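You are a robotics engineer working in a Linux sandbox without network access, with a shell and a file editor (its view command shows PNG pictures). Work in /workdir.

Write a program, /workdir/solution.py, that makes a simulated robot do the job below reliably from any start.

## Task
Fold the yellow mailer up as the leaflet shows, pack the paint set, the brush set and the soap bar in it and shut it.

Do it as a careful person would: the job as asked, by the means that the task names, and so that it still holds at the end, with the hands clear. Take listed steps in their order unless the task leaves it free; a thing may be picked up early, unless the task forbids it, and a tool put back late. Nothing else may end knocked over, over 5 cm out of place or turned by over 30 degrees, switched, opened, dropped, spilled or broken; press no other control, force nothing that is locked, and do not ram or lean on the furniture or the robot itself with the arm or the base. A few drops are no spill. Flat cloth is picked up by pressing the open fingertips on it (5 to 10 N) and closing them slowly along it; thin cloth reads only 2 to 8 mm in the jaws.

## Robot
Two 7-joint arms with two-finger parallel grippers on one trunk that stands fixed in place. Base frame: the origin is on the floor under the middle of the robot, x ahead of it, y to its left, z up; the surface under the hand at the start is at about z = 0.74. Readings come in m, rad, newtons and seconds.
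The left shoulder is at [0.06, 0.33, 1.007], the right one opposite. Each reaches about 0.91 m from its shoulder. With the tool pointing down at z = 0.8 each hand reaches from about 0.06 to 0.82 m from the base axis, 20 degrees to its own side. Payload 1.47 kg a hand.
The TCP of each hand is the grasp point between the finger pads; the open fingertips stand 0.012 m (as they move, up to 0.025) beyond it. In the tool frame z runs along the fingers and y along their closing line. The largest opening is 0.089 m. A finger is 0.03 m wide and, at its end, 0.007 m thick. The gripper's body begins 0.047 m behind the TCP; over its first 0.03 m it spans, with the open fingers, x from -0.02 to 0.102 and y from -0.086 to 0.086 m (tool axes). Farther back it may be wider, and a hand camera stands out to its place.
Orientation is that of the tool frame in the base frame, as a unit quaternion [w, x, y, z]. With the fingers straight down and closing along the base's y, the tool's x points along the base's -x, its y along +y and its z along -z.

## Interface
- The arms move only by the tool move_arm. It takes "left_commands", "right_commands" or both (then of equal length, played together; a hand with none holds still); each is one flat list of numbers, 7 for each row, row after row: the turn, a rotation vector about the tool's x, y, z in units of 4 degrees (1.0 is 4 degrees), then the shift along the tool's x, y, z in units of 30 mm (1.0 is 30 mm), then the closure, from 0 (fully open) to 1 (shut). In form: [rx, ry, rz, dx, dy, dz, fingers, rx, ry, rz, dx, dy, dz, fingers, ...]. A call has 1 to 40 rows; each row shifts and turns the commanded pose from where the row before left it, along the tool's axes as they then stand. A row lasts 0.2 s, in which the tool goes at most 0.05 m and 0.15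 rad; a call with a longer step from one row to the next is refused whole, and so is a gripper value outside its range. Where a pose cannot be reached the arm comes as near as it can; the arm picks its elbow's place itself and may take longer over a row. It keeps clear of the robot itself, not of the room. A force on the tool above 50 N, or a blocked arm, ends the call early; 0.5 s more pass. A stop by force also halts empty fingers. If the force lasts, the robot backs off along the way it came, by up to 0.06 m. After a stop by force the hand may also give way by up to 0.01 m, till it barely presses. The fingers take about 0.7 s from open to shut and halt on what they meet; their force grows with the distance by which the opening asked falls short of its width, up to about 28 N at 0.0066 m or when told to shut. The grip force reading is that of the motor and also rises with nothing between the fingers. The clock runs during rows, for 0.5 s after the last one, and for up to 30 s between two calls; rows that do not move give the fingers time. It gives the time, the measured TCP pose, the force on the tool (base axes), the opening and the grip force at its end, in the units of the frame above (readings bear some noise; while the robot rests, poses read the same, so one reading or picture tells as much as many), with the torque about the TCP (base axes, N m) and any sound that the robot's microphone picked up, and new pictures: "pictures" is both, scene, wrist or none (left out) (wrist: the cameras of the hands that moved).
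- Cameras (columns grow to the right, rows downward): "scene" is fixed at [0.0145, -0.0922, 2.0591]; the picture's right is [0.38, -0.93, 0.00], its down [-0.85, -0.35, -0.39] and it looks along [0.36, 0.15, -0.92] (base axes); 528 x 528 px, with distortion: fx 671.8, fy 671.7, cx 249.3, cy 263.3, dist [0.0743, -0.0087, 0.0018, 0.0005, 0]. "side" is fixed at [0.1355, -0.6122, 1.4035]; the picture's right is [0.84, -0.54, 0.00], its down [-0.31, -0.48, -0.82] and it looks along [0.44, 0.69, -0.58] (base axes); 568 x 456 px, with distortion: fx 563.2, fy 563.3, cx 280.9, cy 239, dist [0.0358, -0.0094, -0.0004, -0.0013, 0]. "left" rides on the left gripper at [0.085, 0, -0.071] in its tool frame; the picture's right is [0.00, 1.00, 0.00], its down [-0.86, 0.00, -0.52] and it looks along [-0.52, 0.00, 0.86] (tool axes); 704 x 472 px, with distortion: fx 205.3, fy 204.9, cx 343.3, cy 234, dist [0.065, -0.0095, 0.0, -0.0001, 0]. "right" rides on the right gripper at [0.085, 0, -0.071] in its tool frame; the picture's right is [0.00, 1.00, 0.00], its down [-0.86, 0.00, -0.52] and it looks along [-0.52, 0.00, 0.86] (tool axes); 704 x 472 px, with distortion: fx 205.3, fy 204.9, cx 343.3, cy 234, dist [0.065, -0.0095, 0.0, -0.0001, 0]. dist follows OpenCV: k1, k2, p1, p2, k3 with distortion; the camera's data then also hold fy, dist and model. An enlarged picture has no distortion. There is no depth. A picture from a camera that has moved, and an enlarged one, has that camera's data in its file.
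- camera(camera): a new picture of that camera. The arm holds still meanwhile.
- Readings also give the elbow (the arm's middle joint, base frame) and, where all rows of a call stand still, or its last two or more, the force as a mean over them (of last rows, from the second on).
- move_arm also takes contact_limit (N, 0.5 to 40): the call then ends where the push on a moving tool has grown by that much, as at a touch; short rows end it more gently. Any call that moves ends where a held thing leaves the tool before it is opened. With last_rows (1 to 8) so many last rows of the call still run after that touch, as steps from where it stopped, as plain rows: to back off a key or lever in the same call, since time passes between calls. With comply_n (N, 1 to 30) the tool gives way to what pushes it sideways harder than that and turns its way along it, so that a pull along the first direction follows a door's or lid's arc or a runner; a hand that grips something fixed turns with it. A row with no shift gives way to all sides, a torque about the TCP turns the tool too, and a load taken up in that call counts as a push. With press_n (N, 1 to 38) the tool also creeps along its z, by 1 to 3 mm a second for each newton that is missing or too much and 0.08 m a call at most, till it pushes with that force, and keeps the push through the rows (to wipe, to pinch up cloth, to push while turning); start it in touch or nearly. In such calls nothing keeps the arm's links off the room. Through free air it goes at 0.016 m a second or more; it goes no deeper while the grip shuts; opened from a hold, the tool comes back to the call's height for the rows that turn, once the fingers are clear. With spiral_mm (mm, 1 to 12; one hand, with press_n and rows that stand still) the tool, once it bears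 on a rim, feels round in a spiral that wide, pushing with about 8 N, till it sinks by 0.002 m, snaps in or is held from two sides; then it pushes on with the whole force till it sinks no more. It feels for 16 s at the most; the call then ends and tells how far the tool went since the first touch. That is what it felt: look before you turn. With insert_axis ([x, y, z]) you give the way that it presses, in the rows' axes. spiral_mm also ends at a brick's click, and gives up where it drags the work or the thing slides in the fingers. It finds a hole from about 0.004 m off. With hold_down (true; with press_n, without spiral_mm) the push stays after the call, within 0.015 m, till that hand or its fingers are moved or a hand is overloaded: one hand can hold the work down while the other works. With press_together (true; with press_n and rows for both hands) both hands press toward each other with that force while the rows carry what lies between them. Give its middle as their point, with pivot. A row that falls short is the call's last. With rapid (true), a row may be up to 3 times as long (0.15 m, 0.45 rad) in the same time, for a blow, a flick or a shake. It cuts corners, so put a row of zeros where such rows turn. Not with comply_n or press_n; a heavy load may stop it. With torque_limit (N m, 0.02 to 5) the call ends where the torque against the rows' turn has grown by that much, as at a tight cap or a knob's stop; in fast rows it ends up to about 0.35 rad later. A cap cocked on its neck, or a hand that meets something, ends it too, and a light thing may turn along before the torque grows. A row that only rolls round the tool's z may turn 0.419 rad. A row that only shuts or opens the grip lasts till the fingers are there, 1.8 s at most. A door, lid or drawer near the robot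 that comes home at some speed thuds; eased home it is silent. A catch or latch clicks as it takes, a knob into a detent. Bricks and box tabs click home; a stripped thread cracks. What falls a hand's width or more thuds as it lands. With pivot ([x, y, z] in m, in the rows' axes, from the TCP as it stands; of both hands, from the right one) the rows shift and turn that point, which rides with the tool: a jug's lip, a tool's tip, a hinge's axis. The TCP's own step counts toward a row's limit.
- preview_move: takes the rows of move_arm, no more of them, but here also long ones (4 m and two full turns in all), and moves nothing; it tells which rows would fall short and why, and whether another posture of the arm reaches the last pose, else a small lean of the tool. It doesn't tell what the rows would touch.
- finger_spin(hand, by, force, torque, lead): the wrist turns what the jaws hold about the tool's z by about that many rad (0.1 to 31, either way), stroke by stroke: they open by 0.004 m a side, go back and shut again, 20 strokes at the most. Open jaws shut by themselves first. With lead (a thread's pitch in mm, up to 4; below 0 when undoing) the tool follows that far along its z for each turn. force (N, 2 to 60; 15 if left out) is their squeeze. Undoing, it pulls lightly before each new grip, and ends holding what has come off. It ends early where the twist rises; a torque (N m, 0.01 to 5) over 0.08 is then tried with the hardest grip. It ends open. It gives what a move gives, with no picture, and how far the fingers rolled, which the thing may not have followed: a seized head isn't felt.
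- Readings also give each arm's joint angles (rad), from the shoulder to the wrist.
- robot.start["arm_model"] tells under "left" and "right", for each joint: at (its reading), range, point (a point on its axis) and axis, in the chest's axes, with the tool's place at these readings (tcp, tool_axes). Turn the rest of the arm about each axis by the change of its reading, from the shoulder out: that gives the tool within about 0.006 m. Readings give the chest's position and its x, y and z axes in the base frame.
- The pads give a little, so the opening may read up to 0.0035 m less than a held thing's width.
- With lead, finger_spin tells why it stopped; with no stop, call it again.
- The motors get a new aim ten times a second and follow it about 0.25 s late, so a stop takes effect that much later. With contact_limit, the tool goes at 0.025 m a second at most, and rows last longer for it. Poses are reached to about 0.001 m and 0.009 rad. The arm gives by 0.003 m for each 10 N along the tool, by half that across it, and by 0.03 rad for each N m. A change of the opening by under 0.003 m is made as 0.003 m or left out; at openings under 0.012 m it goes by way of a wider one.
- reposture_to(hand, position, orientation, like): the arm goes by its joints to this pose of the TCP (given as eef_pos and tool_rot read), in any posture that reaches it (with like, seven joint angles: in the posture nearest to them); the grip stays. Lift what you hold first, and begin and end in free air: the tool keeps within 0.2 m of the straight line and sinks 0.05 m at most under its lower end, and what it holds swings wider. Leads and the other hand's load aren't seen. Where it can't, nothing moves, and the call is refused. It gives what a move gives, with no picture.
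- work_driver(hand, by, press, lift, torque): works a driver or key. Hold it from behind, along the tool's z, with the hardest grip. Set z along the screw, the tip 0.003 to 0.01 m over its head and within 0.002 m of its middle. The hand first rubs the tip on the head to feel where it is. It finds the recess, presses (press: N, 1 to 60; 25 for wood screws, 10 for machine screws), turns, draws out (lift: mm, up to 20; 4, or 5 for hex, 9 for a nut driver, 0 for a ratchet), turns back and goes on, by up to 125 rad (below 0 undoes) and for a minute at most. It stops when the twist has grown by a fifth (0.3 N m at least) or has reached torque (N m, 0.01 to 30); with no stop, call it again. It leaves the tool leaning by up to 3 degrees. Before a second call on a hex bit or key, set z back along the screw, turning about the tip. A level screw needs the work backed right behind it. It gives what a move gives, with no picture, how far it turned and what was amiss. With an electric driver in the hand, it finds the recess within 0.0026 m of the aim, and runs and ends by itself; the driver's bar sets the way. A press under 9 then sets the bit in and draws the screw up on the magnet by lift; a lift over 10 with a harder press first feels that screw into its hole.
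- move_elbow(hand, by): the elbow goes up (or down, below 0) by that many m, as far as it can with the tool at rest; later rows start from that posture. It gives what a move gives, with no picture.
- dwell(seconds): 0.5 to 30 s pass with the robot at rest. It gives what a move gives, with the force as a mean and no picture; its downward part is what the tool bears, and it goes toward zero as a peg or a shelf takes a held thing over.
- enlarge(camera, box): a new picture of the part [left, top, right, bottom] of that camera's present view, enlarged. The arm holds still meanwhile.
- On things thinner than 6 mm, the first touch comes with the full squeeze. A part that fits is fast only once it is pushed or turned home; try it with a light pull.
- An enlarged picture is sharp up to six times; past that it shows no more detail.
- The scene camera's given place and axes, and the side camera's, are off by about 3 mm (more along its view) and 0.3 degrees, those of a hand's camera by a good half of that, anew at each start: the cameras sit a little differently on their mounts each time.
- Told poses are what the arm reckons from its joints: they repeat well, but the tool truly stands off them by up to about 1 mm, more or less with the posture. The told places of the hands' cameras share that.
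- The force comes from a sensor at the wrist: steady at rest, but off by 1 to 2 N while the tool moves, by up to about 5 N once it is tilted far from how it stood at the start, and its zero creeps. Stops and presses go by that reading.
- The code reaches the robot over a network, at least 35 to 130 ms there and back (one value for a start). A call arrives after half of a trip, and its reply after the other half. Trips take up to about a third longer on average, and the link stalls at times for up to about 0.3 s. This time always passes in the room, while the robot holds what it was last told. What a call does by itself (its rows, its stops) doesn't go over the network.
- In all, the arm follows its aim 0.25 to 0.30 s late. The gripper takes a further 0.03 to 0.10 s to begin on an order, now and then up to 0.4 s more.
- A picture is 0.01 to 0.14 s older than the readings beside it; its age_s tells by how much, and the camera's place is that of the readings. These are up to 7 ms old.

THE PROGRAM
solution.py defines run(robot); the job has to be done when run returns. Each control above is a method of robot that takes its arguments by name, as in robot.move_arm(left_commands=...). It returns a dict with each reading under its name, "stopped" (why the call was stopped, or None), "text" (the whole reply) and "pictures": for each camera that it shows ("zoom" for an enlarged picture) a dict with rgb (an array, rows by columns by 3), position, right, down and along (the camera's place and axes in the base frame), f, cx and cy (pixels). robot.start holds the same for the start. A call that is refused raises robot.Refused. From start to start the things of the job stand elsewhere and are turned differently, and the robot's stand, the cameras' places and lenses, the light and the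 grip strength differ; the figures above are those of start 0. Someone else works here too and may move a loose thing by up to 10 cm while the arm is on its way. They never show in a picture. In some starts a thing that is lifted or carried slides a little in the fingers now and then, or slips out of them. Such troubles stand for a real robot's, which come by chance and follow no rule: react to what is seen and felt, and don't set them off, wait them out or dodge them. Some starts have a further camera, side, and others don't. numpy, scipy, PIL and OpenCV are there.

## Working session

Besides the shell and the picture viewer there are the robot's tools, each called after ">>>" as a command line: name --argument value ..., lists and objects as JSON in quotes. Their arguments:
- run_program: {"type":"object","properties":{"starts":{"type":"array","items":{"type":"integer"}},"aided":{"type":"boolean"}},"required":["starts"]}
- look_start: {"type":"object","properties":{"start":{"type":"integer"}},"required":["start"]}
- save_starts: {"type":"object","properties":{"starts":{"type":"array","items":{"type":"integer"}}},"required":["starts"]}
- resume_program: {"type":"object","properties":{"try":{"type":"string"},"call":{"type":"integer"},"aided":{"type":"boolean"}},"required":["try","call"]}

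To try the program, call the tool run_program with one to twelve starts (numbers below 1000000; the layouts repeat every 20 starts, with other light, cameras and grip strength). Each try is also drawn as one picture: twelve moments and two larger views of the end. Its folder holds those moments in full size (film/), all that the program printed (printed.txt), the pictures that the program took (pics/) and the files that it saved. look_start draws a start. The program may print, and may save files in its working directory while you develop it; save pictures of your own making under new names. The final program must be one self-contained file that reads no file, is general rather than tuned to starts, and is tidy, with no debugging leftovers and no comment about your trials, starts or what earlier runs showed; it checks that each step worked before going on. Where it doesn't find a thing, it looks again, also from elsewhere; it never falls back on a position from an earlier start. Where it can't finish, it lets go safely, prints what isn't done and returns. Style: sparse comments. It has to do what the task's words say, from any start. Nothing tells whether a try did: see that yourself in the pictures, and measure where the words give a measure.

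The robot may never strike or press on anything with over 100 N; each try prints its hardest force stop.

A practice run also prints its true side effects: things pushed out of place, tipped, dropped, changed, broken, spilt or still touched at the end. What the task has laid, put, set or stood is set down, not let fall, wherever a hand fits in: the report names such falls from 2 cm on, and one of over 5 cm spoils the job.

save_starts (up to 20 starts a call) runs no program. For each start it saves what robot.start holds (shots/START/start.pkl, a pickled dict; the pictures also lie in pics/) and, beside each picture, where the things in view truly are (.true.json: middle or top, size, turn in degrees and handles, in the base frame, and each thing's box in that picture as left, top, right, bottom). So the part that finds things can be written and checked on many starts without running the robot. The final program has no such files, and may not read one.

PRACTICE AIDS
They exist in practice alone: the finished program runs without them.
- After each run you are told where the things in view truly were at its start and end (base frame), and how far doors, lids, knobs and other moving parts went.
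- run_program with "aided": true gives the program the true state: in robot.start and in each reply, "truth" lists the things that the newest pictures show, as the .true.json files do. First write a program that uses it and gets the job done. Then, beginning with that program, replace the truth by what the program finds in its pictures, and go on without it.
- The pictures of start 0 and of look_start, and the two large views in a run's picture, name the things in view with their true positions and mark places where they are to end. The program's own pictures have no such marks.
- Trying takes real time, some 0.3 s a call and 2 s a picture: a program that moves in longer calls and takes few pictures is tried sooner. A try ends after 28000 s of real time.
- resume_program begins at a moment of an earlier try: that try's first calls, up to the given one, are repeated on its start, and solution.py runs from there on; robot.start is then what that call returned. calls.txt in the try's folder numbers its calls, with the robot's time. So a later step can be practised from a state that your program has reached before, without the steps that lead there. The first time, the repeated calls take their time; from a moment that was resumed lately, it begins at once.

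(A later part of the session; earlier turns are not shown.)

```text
truly, parts that move: yellow mailer right front ear turns from 90 (shut) to 0 (open) degrees: -0 at the start, -0.1 to 149.7 on the way, 89.5 at the end; yellow mailer front wall turns from 90 (shut) to 0 (open) degrees: 0 at the start, 0 to 134.1 on the way, 89.3 at the end; yellow mailer left front ear turns from 90 (shut) to 0 (open) degrees: -0 at the start, -0.1 to 148.5 on the way, 89.5 at the end; yellow mailer right outer wall turns from 90 (shut) to 0 (open) degrees: 0 at the start, 0 to 92.3 on the way, 89.6 at the end; yellow mailer right wall top turns from 90 (shut) to 0 (open) degrees: 0 at the start, 0 to 98 on the way, 91.5 at the end; yellow mailer left inner wall turns from 90 (shut) to 0 (open) degrees: 0 at the start, 0 to 108.9 on the way, 86.5 at the end; yellow mailer left wall top turns from 90 (shut) to 0 (open) degrees: 0 at the start, 0 to 98.4 on the way, 92.8 at the end; yellow mailer right inner wall turns from 90 (shut) to 0 (open) degrees: 0 at the start, 0 to 108.9 on the way, 87.8 at the end
== done 408 mishaps []

start 58: the program ran to its end; ended at 766 s after 385 calls; force stops 0; side effects: none; picture: runs/072_start58/film.png
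truly, at the start (base frame, m): yellow mailer middle [0.354, 0.093, 0.741], turned -93.0 degrees; paint set middle [0.39, 0.465, 0.749], turned 149.0 degrees; yellow mailer inside top [0.358, 0.093, 0.743], turned -93.0 degrees; brush set middle [0.336, -0.245, 0.748], turned -72.0 degrees; soap bar middle [0.651, 0.383, 0.749], turned 110.0 degrees; yellow mailer right back ear middle [0.44, -0.028, 0.741], turned to 0.0 degrees (shut 90.0, open 0.0); yellow mailer right lid wing middle [0.534, -0.021, 0.741], turned to 0.0 degrees (shut 90.0, open 0.0); yellow mailer back wall middle [0.447, 0.089, 0.741], turned to -0.0 degrees (shut 90.0, open 0.0); yellow mailer right outer wall middle [0.348, -0.032, 0.741], turned to 0.0 degrees (shut 90.0, open 0.0); yellow mailer right wall top middle [0.346, -0.066, 0.741], turned to 0.0 degrees (shut 90.0, open 0.0); yellow mailer lid middle [0.538, 0.084, 0.741], turned to -0.0 degrees (shut 90.0, open 0.0); yellow mailer right inner wall middle [0.344, -0.101, 0.741], turned to 0.0 degrees (shut 90.0, open 0.0); yellow mailer tuck flap middle [0.626, 0.08, 0.741], turned to -0.0 degrees (shut 90.0, open 0.0); yellow mailer right front ear middle [0.257, -0.019, 0.741], turned to -0.0 degrees (shut 90.0, open 0.0); yellow mailer left lid wing middle [0.544, 0.189, 0.741], turned to 0.0 degrees (shut 90.0, open 0.0); yellow mailer left back ear middle [0.451, 0.206, 0.741], turned to 0.0 degrees (shut 90.0, open 0.0)
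truly, at the end (base frame, m): yellow mailer middle [0.528, 0.0, 0.741], turned -90.0 degrees; paint set middle [0.528, 0.019, 0.752], turned 1.0 degrees; yellow mailer inside top [0.532, 0.0, 0.743], turned -90.0 degrees; brush set middle [0.517, -0.001, 0.769], turned -90.0 degrees; soap bar middle [0.522, -0.055, 0.752], turned 0.0 degrees; yellow mailer left wall top middle [0.527, 0.09, 0.804], turned to 92.9 degrees (shut 90.0, open 0.0); yellow mailer right wall top middle [0.529, -0.09, 0.804], turned to 92.3 degrees (shut 90.0, open 0.0); yellow mailer right front ear middle [0.494, -0.09, 0.772], turned to 89.5 degrees (shut 90.0, open 0.0); yellow mailer left front ear middle [0.493, 0.09, 0.772], turned to 89.5 degrees (shut 90.0, open 0.0); yellow mailer left outer wall middle [0.527, 0.094, 0.773], turned to 89.6 degrees (shut 90.0, open 0.0); yellow mailer right outer wall middle [0.529, -0.093, 0.773], turned to 89.6 degrees (shut 90.0, open 0.0); yellow mailer right lid wing middle [0.529, -0.082, 0.779], turned to 89.0 degrees (shut 90.0, open 0.0); yellow mailer left lid wing middle [0.528, 0.083, 0.779], turned to 89.0 degrees (shut 90.0, open 0.0); yellow mailer right inner wall middle [0.529, -0.086, 0.773], turned to 87.0 degrees (shut 90.0, open 0.0); yellow mailer left inner wall middle [0.527, 0.087, 0.773], turned to 86.4 degrees (shut 90.0, open 0.0); yellow mailer left back ear middle [0.561, 0.091, 0.771], turned to 89.6 degrees (shut 90.0, open 0.0)
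truly, parts that move: yellow mailer right back ear turns from 90 (shut) to 0 (open) degrees: 0 at the start, -1.3 to 151.7 on the way, 89.6 at the end; yellow mailer right lid wing turns from 90 (shut) to 0 (open) degrees: 0 at the start, 0 to 93.5 on the way, 89 at the end; yellow mailer back wall turns from 90 (shut) to 0 (open) degrees: -0 at the start, -0 to 136 on the way, 91 at the end; yellow mailer right outer wall turns from 90 (shut) to 0 (open) degrees: 0 at the start, 0 to 93.3 on the way, 89.6 at the end; yellow mailer right wall top turns from 90 (shut) to 0 (open) degrees: 0 at the start, -0.1 to 98 on the way, 92.3 at the end; yellow mailer lid turns from 90 (shut) to 0 (open) degrees: -0 at the start, -1.5 to 91.2 on the way, 91.2 at the end; yellow mailer right inner wall turns from 90 (shut) to 0 (open) degrees: 0 at the start, 0 to 109.4 on the way, 87 at the end; yellow mailer tuck flap turns from 90 (shut) to 0 (open) degrees: -0 at the start, -0 to 106.4 on the way, 88.4 at the end
== done 385 mishaps []
```

```bash
cd /workdir; for s in 40 45 43 44 46 47 50 51 53 54 55 58; do echo "-- $s: $(grep -c swept runs/072_start$s/log.txt) sweeps; $(grep -E 'pinched|swept|click' runs/072_start$s/log.txt | sed -E 's/.*SOUND.*/CLICK/; s/^ *(p|s)[a-z]* #[0-9]* (.).* (rt|lt):([0-9.]*) .*TAB (.*)/\1\2 \5/' | tr '\n' '|' | cut -c1-330)"; done; dev/log 072:45 | sed -n '/== 9/,/== 10/p' | cut -c1-200; dev/log 072:51 | sed -n '/== 8/,$p' | cut -c1-200
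```

```text
-- 40: 4 sweeps; pr v86.5 z2.7|CLICK|sr v86.4 z1.6|sr v85.9 z1.3|pl v86.5 z2.8|CLICK|sl v86.0 z1.5|sl v85.9 z1.4|
-- 45: 8 sweeps; pr v86.4 z3.0|sr v86.2 z2.9|sr v85.8 z2.9|sr v85.3 z2.9|pr v86.5 z2.9|sr v85.2 z2.1|sr v85.4 z1.9|CLICK|sr v85.3 z1.8|pl v86.6 z2.7|CLICK|sl v85.8 z1.5|sl v85.4 z1.3|
-- 43: 4 sweeps; pr v86.5 z2.8|CLICK|sr v86.4 z1.7|sr v85.7 z1.5|pl v86.5 z2.7|CLICK|sl v86.0 z1.5|sl v85.3 z1.4|
-- 44: 4 sweeps; pr v86.4 z2.9|CLICK|sr v86.3 z1.7|sr v86.5 z1.5|pl v86.5 z2.8|CLICK|sl v85.3 z1.6|sl v85.4 z1.3|
-- 46: 4 sweeps; pr v86.6 z2.7|CLICK|sr v86.4 z1.6|sr v85.5 z1.5|pl v86.5 z2.7|CLICK|sl v85.3 z1.7|sl v85.3 z1.5|
-- 47: 4 sweeps; pr v86.5 z2.8|CLICK|sr v86.4 z1.7|sr v85.9 z1.6|pl v86.5 z2.8|CLICK|sl v85.3 z1.6|sl v85.3 z1.4|
-- 50: 4 sweeps; pr v86.5 z2.8|CLICK|sr v86.4 z1.7|sr v86.1 z1.5|pl v86.6 z2.7|CLICK|sl v85.3 z1.6|sl v85.3 z1.5|
-- 51: 4 sweeps; pr v86.5 z2.8|CLICK|sr v85.5 z1.6|sr v85.3 z1.4|pl v86.5 z2.8|CLICK|sl v86.1 z1.7|sl v85.5 z1.5|
-- 53: 4 sweeps; pr v86.5 z2.8|CLICK|sr v86.3 z1.4|sr v85.5 z1.2|pl v86.5 z2.8|CLICK|sl v85.4 z1.5|sl v85.3 z1.4|
-- 54: 4 sweeps; pr v86.5 z2.8|CLICK|sr v85.9 z1.6|sr v85.6 z1.4|pl v86.5 z2.8|CLICK|sl v86.1 z1.5|sl v85.3 z1.4|
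-- 55: 4 sweeps; pr v86.5 z2.8|CLICK|sr v85.9 z1.5|sr v86.0 z1.3|pl v86.6 z2.7|CLICK|sl v85.5 z1.5|sl v85.3 z1.3|
-- 58: 4 sweeps; pr v86.5 z2.8|CLICK|sr v85.6 z1.6|sr v86.2 z1.4|pl v86.5 z2.7|CLICK|sl v85.2 z1.6|sl v85.3 z1.5|
== 9 ('pack', ('brush set',)) #363 t691 55:31
pack: the brush set couldn't be picked up
  MISHAP #399 l [399.9 369.6 265.4] g88.4 F[ 0.7  1.1 -0.5] [ 0.1 -0.3 -0.5  2.3  0.4  1.4  1.1] r [ 399.7 -370.4  264.7] g88.8 F[-0.8 -0.8 -0.4] [ 0.1 -0.3 -0.5  2.3  0.4  1.4  1.1]
   truly li:86 lt:93 ri:86 rt:93 soap bar [515. -56.  12.] paint set [521.  18.  12.] brush set [ 522. -410.    8.]
  look #407 0.94 [520.8  -0.    0.9] err [-0.2 -0.  -0.1]  li:86/90 lt:93/90 ri:86/90 rt:93
   via 0 [ 505.  -280.3    0. ] from [ 518.6 -410.    42. ] to [ 505.  -280.3   45. ] #414
  look #419 0.84 [520.8  -0.7   1.1] err [-0.2 -0.7  0.1]  li:86/90 ri:86/90 rt:93
   slid [  0.5  -1.4 -35.8] true [ 5.6 -0.1 10.2] #420
   down brush set #423 r [-13.1  -2.1  26.6] g30.0 F[-0.2 -0.7 -0.1]
 #428 reposture right [ 0.1 -0.3 -0.5  2.3  0.4  1.4  1.1]
  look #431 0.93 [520.6  -0.4   0.9] err [-0.4 -0.4 -0.1]  li:86/90 lt:93/90 ri:86/90 rt:93
== 10 ('fold_wings', ()) #431 t797 57:38
== 8 ('pack', ('paint set',)) #299 t568 51:48
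   via 0 [498.1 278.5   0. ] from [523.  504.3  42. ] to [498.1 278.5  45. ] #306
  look #311 0.97 [523.8  -1.7   1.4] err [ 1.8 -0.7  0.4]  li:86/90 lt:93/90 ri:87/90
   slid [ -6.1  -0.2 -36.9] true [-4.5 -1.   8.1] #312
   down paint set #315 l [-4.5 19.3 13. ] g51.9 F[-0.1  0.5  0.1]
 #320 reposture left [ 0.1 -0.3 -0.5  2.3  0.4  1.4  1.1]
  look #323 0.95 [524.7  -1.1   1.5] err [ 2.7 -0.1  0.5]  li:86/90 lt:93/90 ri:87/90 ro:90/95 rt:93
== 9 ('pack', ('brush set',)) #323 t615 52:42
   via 976 [ 425. -485.    0.] from [ 369.9 -489.    42. ] to [ 511.9 -281.5   45. ] #330
  look #336 0.91 [524.6  -1.5   1.5] err [ 2.6 -0.5  0.5]  li:86/90 ri:87/90 ro:90/95 rt:93
   slid [ -0.8   0.6 -38. ] true [ 1.6  0.  10. ] #337
   down brush set #340 r [-13.    0.6  26. ] g29.9 F[0.3 0.  1.6]
  look #347 0.95 [524.7  -1.1   1.3] err [ 2.7 -0.1  0.3]  li:86/90 lt:93/90 ri:87/90 ro:90/95 rt:93
== 10 ('fold_wings', ()) #347 t647 53:27
  look #352 0.90 [524.6  -2.9   1.5] err [ 2.6 -1.9  0.5]  li:86/90 lt:93/90 ro:90/95 rt:93
 #357 l q [ 1.36  0.25 -0.53  2.52 -2.07  0.85  2.9 ]
 #357 r q [ 1.66  0.31 -0.87  2.54 -2.19  0.75  3.02]
 #359 l q [ 1.36  0.25 -0.53  2.52 -2.07  0.86  2.9 ]
 #359 r q [ 1.66  0.31 -0.87  2.54 -2.19  0.75  3.01]
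 #362 reposture left [ 0.1 -0.3 -0.5  2.3  0.4  1.4  1.1]
 #364 reposture right [ 0.1 -0.3 -0.5  2.3  0.4  1.4  1.1]
  look #367 0.92 [530.1  -3.2   2. ] err [ 2.1 -0.2 -0. ]  li:86/90 lw:85 lt:93 ri:87/90 rw:85 ro:90/95 rt:93
== 11 ('shut_lid', ()) #367 t710 55:09
  look #371 0.87 [529.6  -3.5   1.6] err [ 1.6 -0.5 -0.4]  lw:85 lid:31 ri:87/90 rw:85 ro:90/95 rt:93
   tuck #386 l [-29.   48.4 105.8] g42.0 F[-2.8  1.   2.5]
   shut #388 l [-57.3  47.9  57.8] g66.4 F[0.1 0.5 2.7]
  look #396 0.94 [531.4  -2.1   1.9] err [ 2.4 -0.1 -0.1]  li:86/90 lt:95/90 ri:87/90 ro:90/95 rt:94/90
== done 396 mishaps []
```

```bash
cd /workdir; wc -l src/*; cat mk
```

```text
  284 src/core.py
   98 src/dev.py
  162 src/fold.py
  622 src/job.py
   26 src/main.py
  311 src/sight.py
 1503 total
#!/bin/bash
cd /workdir; cat src/core.py src/fold.py src/sight.py src/job.py src/main.py src/dev.py - > solution.py; python3 -m py_compile solution.py
```

```bash
cd /workdir; cat src/core.py src/fold.py
```

```text
import re
from contextlib import suppress

import cv2
import numpy as np
from scipy.spatial import cKDTree
from scipy.spatial.transform import Rotation

# Lengths are in mm and angles in degrees; the origin lies on the table top, under the base frame's z axis.
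TABLE = np.array([0.0, 0.0, 0.74])
OPEN = 88.7
CARD = 2.6
HIGH = 265
REACH = 700
X, Y, Z = np.eye(3)
DOWN = np.diag([-1.0, 1.0, -1.0])
SIDE = {"left": 1, "right": -1}
SHOULDER = {hand: np.array([60.0, 330 * k, 267]) for hand, k in SIDE.items()}
REST = [0.1, -0.3, -0.5, 2.3, 0.4, 1.4, 1.1]
OTHER = {"left": "right", "right": "left"}


class Trouble(Exception):
    pass


class OutOfReach(Trouble):
    pass


def vec(*a):
    return np.array(a, float)


def unit(v):
    return v / np.linalg.norm(v)


def sin(a):
    return np.sin(np.radians(a))


def cos(a):
    return np.cos(np.radians(a))


def bearing(v):
    return np.degrees(np.arctan2(v[1], v[0]))


def wrap(a, period=360):
    return (a + period / 2) % period - period / 2


def turn(axis, angle):
    return Rotation.from_rotvec(unit(axis) * np.radians(angle)).as_matrix()


def steps(a, b, size):
    return np.linspace(a, b, max(1, int(np.ceil(abs(b - a) / size))) + 1)[1:]


def aim(along, camera):
    """Tool axes with the fingers pointing along one direction and the camera toward another."""
    z = unit(along)
    x = unit(camera - z * (camera @ z))
    return np.column_stack([x, np.cross(z, x), z])


def swing(along):
    axis = np.cross(-Z, along)
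    size = np.linalg.norm(axis)
    return turn(axis, np.degrees(np.arctan2(size, -along[2]))) if size > 1e-9 else np.eye(3)


def finger_reach(gap):
    return np.sqrt(55 ** 2 - (max(gap, 0) / 2 - 8.9) ** 2) - 30


class Pose:
    """A frame; for a hand, the point between its fingertips and the opening."""

    def __init__(self, p, R=np.eye(3), gap=None):
        self.p, self.R, self.gap = np.array(p, float), R, gap

    def __matmul__(self, other):
        if isinstance(other, Pose):
            return Pose(self.p + self.R @ other.p, self.R @ other.R, other.gap)
        return np.asarray(other, float) @ self.R.T + self.p

    def inverse(self):
        return Pose(-self.R.T @ self.p, self.R.T)

    def moved(self, by):
        return Pose(self.p + by, self.R, self.gap)

    def back(self, by):
        return self.moved(-by * self.R[:, 2])

    def opened(self, gap):
        return Pose(self.p, self.R, gap)

    def tcp(self):
        return self.p - self.R[:, 2] * finger_reach(self.gap)

    @property
    def heading(self):
        return bearing(self.R[:, 0])


def about(point, axis, angle):
    R = turn(axis, angle)
    return Pose(point - R @ point, R)


def flat(x, y, heading):
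    return Pose([x, y, 0], turn(Z, heading))


def between(a, b, part):
    return flat(*(a.p + (b.p - a.p) * part)[:2], a.heading + wrap(b.heading - a.heading) * part)


def apart(a, b):
    """How far two places differ, a degree counting as 2 mm."""
    return np.linalg.norm((a.p - b.p)[:2]) + 2 * abs(wrap(a.heading - b.heading))


def resting(hand):
    out = SIDE[hand] * Y
    return Pose(vec(400, 0, HIGH) + out * 370, aim(-Z - out * 0.7, out), OPEN)


def wrist_from_shoulder(hand, pose):
    return pose.back(271).p - SHOULDER[hand]


def within_reach(hand, pose):
    """The pose, drawn in toward the shoulder at the same height if the arm would be stretched."""
    arm = wrist_from_shoulder(hand, pose)
    level = arm * (1, 1, 0)
    return pose.moved(-unit(level) * max(0, np.linalg.norm(level) - np.sqrt(max(0, REACH ** 2 - arm[2] ** 2))))


def need(condition, otherwise):
    if not condition:
        raise Trouble(otherwise)


class Arms:
    def __init__(self, robot):
        self.robot = robot
        self.last = dict(robot.start)
        self.aimed = {h: self.pose(h) for h in SIDE}
        self.holding = set()
        self.clicks = 0

    def pose(self, hand):
        w, x, y, z = self.last[hand + "_tool_rot"]
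        R = Rotation.from_quat([x, y, z, w]).as_matrix()
        gap = min(self.gap(hand), OPEN)
        return Pose((self.last[hand + "_eef_pos"] - TABLE) * 1e3 + R[:, 2] * finger_reach(gap), R, gap)

    def gap(self, hand):
        return self.last[hand + "_finger_gap"] * 1e3

    def force(self, hand):
        return np.array(self.last[hand + "_ft_force"])

    def call(self, name, **arguments):
        try:
            reply = getattr(self.robot, name)(**arguments)
        except self.robot.Refused as refusal:
            raise Trouble(str(refusal))
        self.last.update(reply)
        self.clicks += sum(line.count("click") for line in reply["text"].splitlines() if line.startswith("heard"))
        return reply

    def go(self, speed=200, spin=40, rest=0, options=None, **paths):
        """Runs the hands through lists of poses together; returns why it was stopped, if it was."""
        paths = {h: p if isinstance(p, list) else [p] for h, p in paths.items()}
        trail = {h: [self.aimed[h]] for h in paths}
        for i in range(max(map(len, paths.values()))):
            legs, count = {}, 1
            for h, path in paths.items():
                a, b = trail[h][-1], path[min(i, len(path) - 1)]
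                b = b.opened(a.gap) if b.gap is None else b
                legs[h] = a, b, Rotation.from_matrix(a.R.T @ b.R).as_rotvec()
                angle = np.linalg.norm(legs[h][2])
                way = np.linalg.norm(b.tcp() - a.tcp())
                count = max(count, int(np.ceil(max(way / speed, np.degrees(angle) / spin) * 5 - 1e-6)))
            for h, (a, b, rv) in legs.items():
                for t in np.arange(1, count + 1) / count:
                    R = a.R @ Rotation.from_rotvec(rv * t).as_matrix()
                    trail[h].append(Pose(a.p + (b.p - a.p) * t, R, a.gap + (b.gap - a.gap) * t))
        for poses in trail.values():
            poses += poses[-1:] * rest
        done, total = 0, len(poses) - 1
        while done < total:
            part = {h: [self.aimed[h]] + t[done + 1:done + 41] for h, t in trail.items()}
            rows = {h + "_commands": [x for a, b in zip(t, t[1:]) for x in self.row(a, b)] for h, t in part.items()}
            reply = self.call("move_arm", **rows, **(options or {}))
            stopped = reply["stopped"]
            for h, t in part.items():
                self.aimed[h] = t[-1]
            self.log(paths, stopped)
            for h, t in part.items():
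                if not stopped and h + " hand out of reach" in reply["text"] and self.strayed(h):
                    self.aimed[h] = self.pose(h).opened(t[-1].gap)
                    raise OutOfReach(f"the {h} hand fell short")
            if not stopped:
                done += 40
                continue
            for h in part:
                self.aimed[h] = self.pose(h)
            lost = re.search(r"row (\d+) \((\w+) hand\): the held thing left", stopped)
            if not lost and options and "contact_limit" in options and "passed its limit" not in stopped:
                return stopped
            if not lost or lost[2] in self.holding:
                raise Trouble(stopped)
            # Resting fingers that come off the card also count as a lost hold.
            done += int(lost[1]) - 1
            for h, t in trail.items():
                t[done] = self.aimed[h]
        return None

    def strayed(self, hand, by=4):
        aimed, pose = self.aimed[hand], self.pose(hand)
        angle = np.degrees(Rotation.from_matrix(aimed.R.T @ pose.R).magnitude())
        return max(np.linalg.norm(aimed.tcp() - pose.tcp()), 2 * angle) > by + np.linalg.norm(self.force(hand)) / 2

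    def log(self, hands, stopped):
        pass

    @staticmethod
    def row(a, b):
        rv = np.degrees(Rotation.from_matrix(a.R.T @ b.R).as_rotvec()) / 4
        shift = a.R.T @ (b.tcp() - a.tcp()) / 30
        return [float(x) for x in (*rv, *shift, np.clip(1 - b.gap / OPEN, 0, 1))]

    @staticmethod
    def roll_of(hand, pose, wrist=0.0):
        """The roll about the fingers, counted so that the last joint is near the given angle."""
        roll = bearing(-(swing(pose.R[:, 2]).T @ pose.R)[:, 0])
        middle = bearing(wrist_from_shoulder(hand, pose)) + (178 + np.degrees(wrist)) * SIDE[hand]
        return middle + wrap(roll - middle)

    def route(self, hand, goal, height):
        """Poses up to a safe height, over to above the goal and down to it."""
        a = self.aimed[hand]
        goal = goal.opened(a.gap) if goal.gap is None else goal
        p, q = (vec(*t.p[:2], max(t.p[2], height)) for t in (a, goal))
        r0, r1 = self.roll_of(hand, a, self.last[hand + "_joint angles"][6]), self.roll_of(hand, goal)
        path = [Pose(p, a.R, a.gap)]
        for t in steps(0, 1, 1 / (1 + abs(r1 - r0) // 45)):
            R = swing(unit(a.R[:, 2] * (1 - t) + goal.R[:, 2] * t)) @ turn(Z, r0 + (r1 - r0) * t) @ DOWN
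            path.append(Pose(p + (q - p) * t, R, a.gap + (goal.gap - a.gap) * t))
        return [within_reach(hand, pose) for pose in path] + [goal]

    def travel(self, hand, goal, height=HIGH):
        if self.strayed(hand, 3):
            self.aimed[hand] = self.pose(hand).opened(self.aimed[hand].gap)
        try:
            self.go(speed=240, spin=42, **{hand: self.route(hand, goal, height)})
        except OutOfReach:
            self.unwind(hand)
            self.go(speed=240, spin=42, **{hand: self.route(hand, goal, HIGH)})

    def unwind(self, hand):
        """Brings the arm to its resting posture by its joints."""
        pose = self.aimed[hand]
        if abs(pose.p[1]) < 300:
            with suppress(OutOfReach):
                self.go(**{hand: pose.moved(Z * max(0, HIGH + 60 - pose.p[2]))})
        self.reposture(hand, resting(hand), REST)

    def reposture(self, hand, goal, like):
        goal = goal.opened(self.aimed[hand].gap)
        x, y, z, w = Rotation.from_matrix(goal.R).as_quat().tolist()
        self.call("reposture_to", hand=hand, position=(goal.tcp() / 1e3 + TABLE).tolist(), orientation=[w, x, y, z], like=like)
        self.aimed[hand] = goal

    def dwell(self, seconds):
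        self.call("dwell", seconds=seconds)


FRONT = vec(-61.5, 0, CARD / 2)
BACK = vec(61.5, 0, CARD / 2)


def front_grip(angle, v, height=33, lean=0, gap=0, side=-1):
    """A hand astride the front wall, in the mailer's frame."""
    up = -X * cos(angle) + Z * sin(angle)
    return Pose(FRONT + up * height + Y * v, aim(-up * cos(lean) - side * Y * sin(lean), side * Y), gap)


def drag_spots(quarter):
    """Two points far apart on the blank, for the left and the right hand, after so many quarter turns."""
    spots = [(270, 0, 0), (-90, 0, 0)] if quarter % 2 else [(10, 190, 0), (10, -190, 0)]
    return dict(zip(SIDE, np.array(spots if quarter % 4 < 2 else spots[::-1], float)))


def drag_touch(point):
    """Shut fingertips on a point of the blank, in the table's frame."""
    R = aim(X * np.clip((point[0] - 480) / 600, -0.25, 0.4) - Z, X)
    return Pose([*point[:2], CARD + leading(R, Z)], R, 0)


def blank_hold():
    return Pose([25, 40, CARD], aim(-Z - X * 0.2, X), 70)


def scoop(angle, push):
    """The right hand's lower finger under the rim of the front wall, which overhangs the table."""
    R, gap = front_grip(65, 0).R, 88 - angle * 0.9
    rim = FRONT + 63 * (Z * sin(angle) - X * cos(angle)) - Y * 42
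    return Pose(rim + R[:, 2] * 24 + (X * sin(65) + Z * cos(65)) * (gap / 2 + push), R, gap)


def hung(angle):
    """The front crease is lifted and the tuck flap stays on the table."""
    return about(FRONT, Y, angle).moved(Z * 362.5 * sin(angle))


def back_grip(angle, gap=0):
    """The left hand astride the back wall's corner, over the ear, in the mailer's frame."""
    up = X * cos(angle) + Z * sin(angle)
    return Pose(BACK + up * 57 + Y * 77, aim(-Y * cos(11) - up * sin(11), up), gap)


def pitched(angle):
    return about(vec(-61.5, 0, 0), -Y, angle)


def leading(R, toward):
    """How far the corner of the shut fingertips stands out in a direction."""
    return np.abs(toward @ R[:, :2]) @ [16, 7]


def ear_push(side, end, angle, wall=80):
    """Shut fingertips against an ear's outer face; end is -1 at the front wall and 1 at the back wall."""
    up = end * X * cos(wall) + Z * sin(wall)
    inward = -end * X * sin(wall) + Z * cos(wall)
    along = side * Y * cos(angle) + inward * sin(angle)
    outer = side * Y * sin(angle) - inward * cos(angle)
    R = aim(-Z - side * Y * 0.8 + X * max(end, 0) * min(angle + 20, 120) / 300, side * Y)
    touch = vec(end * 61.5, side * 90.3, CARD / 2) + up * 17 + along * 45
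    return Pose(touch + outer * (leading(R, outer) + CARD / 2), R, 0)


def side_wall(hand, *angles):
    return {f"{hand} {part}": angle for part, angle in zip(("outer", "top", "inner"), angles)}


def side_locked(hand):
    return {**side_wall(hand, 90, 90, 90), "front": 89, "back": 89, hand + " front ear": 90, hand + " back ear": 90}


def side_sprung(hand):
    return side_wall(hand, 50, 45, 66)


def floor_hold(side):
    return Pose([-7, 37 * side, CARD], aim(-Z - side * Y * 0.17, side * Y), 30)


def side_jaws(side, inner, lean, gap):
    """Jaws across a side wall; inner is the inner finger's tip, as (outward, up) from the floor's crease."""
    out = side * Y
    across = out * cos(lean) - Z * sin(lean)
    tip = vec(-6, 93 * side, CARD / 2) + out * inner[0] + Z * inner[1]
    return Pose(tip + across * gap / 2, aim(-out * sin(lean) - Z * cos(lean), -X), gap)


def side_raise(side, angle):
    lean = np.interp(angle, [20, 90], [50, 45])
    return side_jaws(side, (113 * cos(angle) + 7 * sin(angle), 113 * sin(angle) - 7 * cos(angle)), lean, 0)


def side_roll(side, angle):
    lean = np.interp(angle, [60, 90, 120, 150, 175], [45, 30, 15, 5, 0])
    off = CARD / 2 + 7 * max(0, cos(angle + lean))
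    inner = (-7 * sin(angle / 2) - 46 * sin(angle) + off * cos(angle), 63 + 7 * cos(angle / 2) + 46 * cos(angle) + off * sin(angle))
    outer = np.interp(angle, [60, 90, 150, 175], [10, 6, 5, 1.5])
    return side_jaws(side, inner, lean, max(0, outer - inner[0]) / cos(lean))


def ear_press(side, part):
    return Pose([5 - 5 * part, 95 * side, 68 - 16 * part], aim(-Z, side * Y), 58 - 30 * part)


def side_pinch(side, gap, lean, height=8):
    """The outer finger lies against the outer wall and the inner one bears on the inner wall's foot."""
    return side_jaws(side, (min(2 - gap - 40 * sin(lean), -3.3 - gap / 2), height + gap * sin(lean)), lean, gap)


def slot(name, hand):
    """Where an item is set down in the mailer."""
    u, v, z, heading = {"soap bar": (-8, -20, 0, 180), "paint set": (0, 18, 0, 180), "brush set": (-14, 0, 18, 90 * SIDE[hand])}[name]
    return flat(u, v, heading).moved(Z * (CARD + z))


LID = vec(61.5, 0, 63 + CARD / 2)


def lid_frame(angle):
    """x runs from the lid's hinge to its front, z out of its outer face; the angle is 0 upright and 90 shut."""
    along = Z * cos(angle) - X * sin(angle)
    return Pose(LID, np.column_stack([along, -Y, np.cross(along, -Y)]))


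def wing_grip(side, fold, lid, gap=0):
    frame = lid_frame(lid)
    along, outer = frame.R[:, 0], frame.R[:, 2]
    out = side * Y * cos(fold) - outer * sin(fold)
    return Pose(LID + side * Y * 82.7 + along * 85 + out * 28, aim(-along * cos(11) - out * sin(11), -out), gap)


def tuck_frame(lid, fold):
    return Pose(lid_frame(lid) @ vec(119.5, 0, 0), lid_frame(lid + fold).R)


def tuck_grip(lid, fold, gap=0):
    return tuck_frame(lid, fold) @ Pose([32, -60, 0], aim(Y, -X), gap)


def tuck_jaws(lid, fold):
    """One fingertip on the lid and the other on the tuck flap."""
    back = lid_frame(lid) @ vec(86, -48, CARD / 2)
    front = tuck_frame(lid, fold) @ vec(38, -48, CARD / 2)
    return Pose((back + front) / 2, aim(np.cross(back - front, -Y), -Y), np.linalg.norm(back - front))


def tuck_reach(lid):
    """The same jaws on their way down, the front fingertip over the tuck flap."""
    tip = lambda a: tuck_frame(a, 55) @ vec(38, 0, 0)
    return tuck_jaws(55, 55).moved(tip(lid) - tip(55))


def lid_push(lid):
    across = turn(Y, np.interp(lid, [68, 85], [-30, -8])) @ X
    return Pose(lid_frame(lid) @ vec(86, -48, CARD / 2) - across * 33, aim(np.cross(across, -Y), -Y), 66)


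def rim_hold(side):
    return Pose([0, 104 * side, 62], aim(-Z - side * Y * 0.33, side * Y), OPEN)
```

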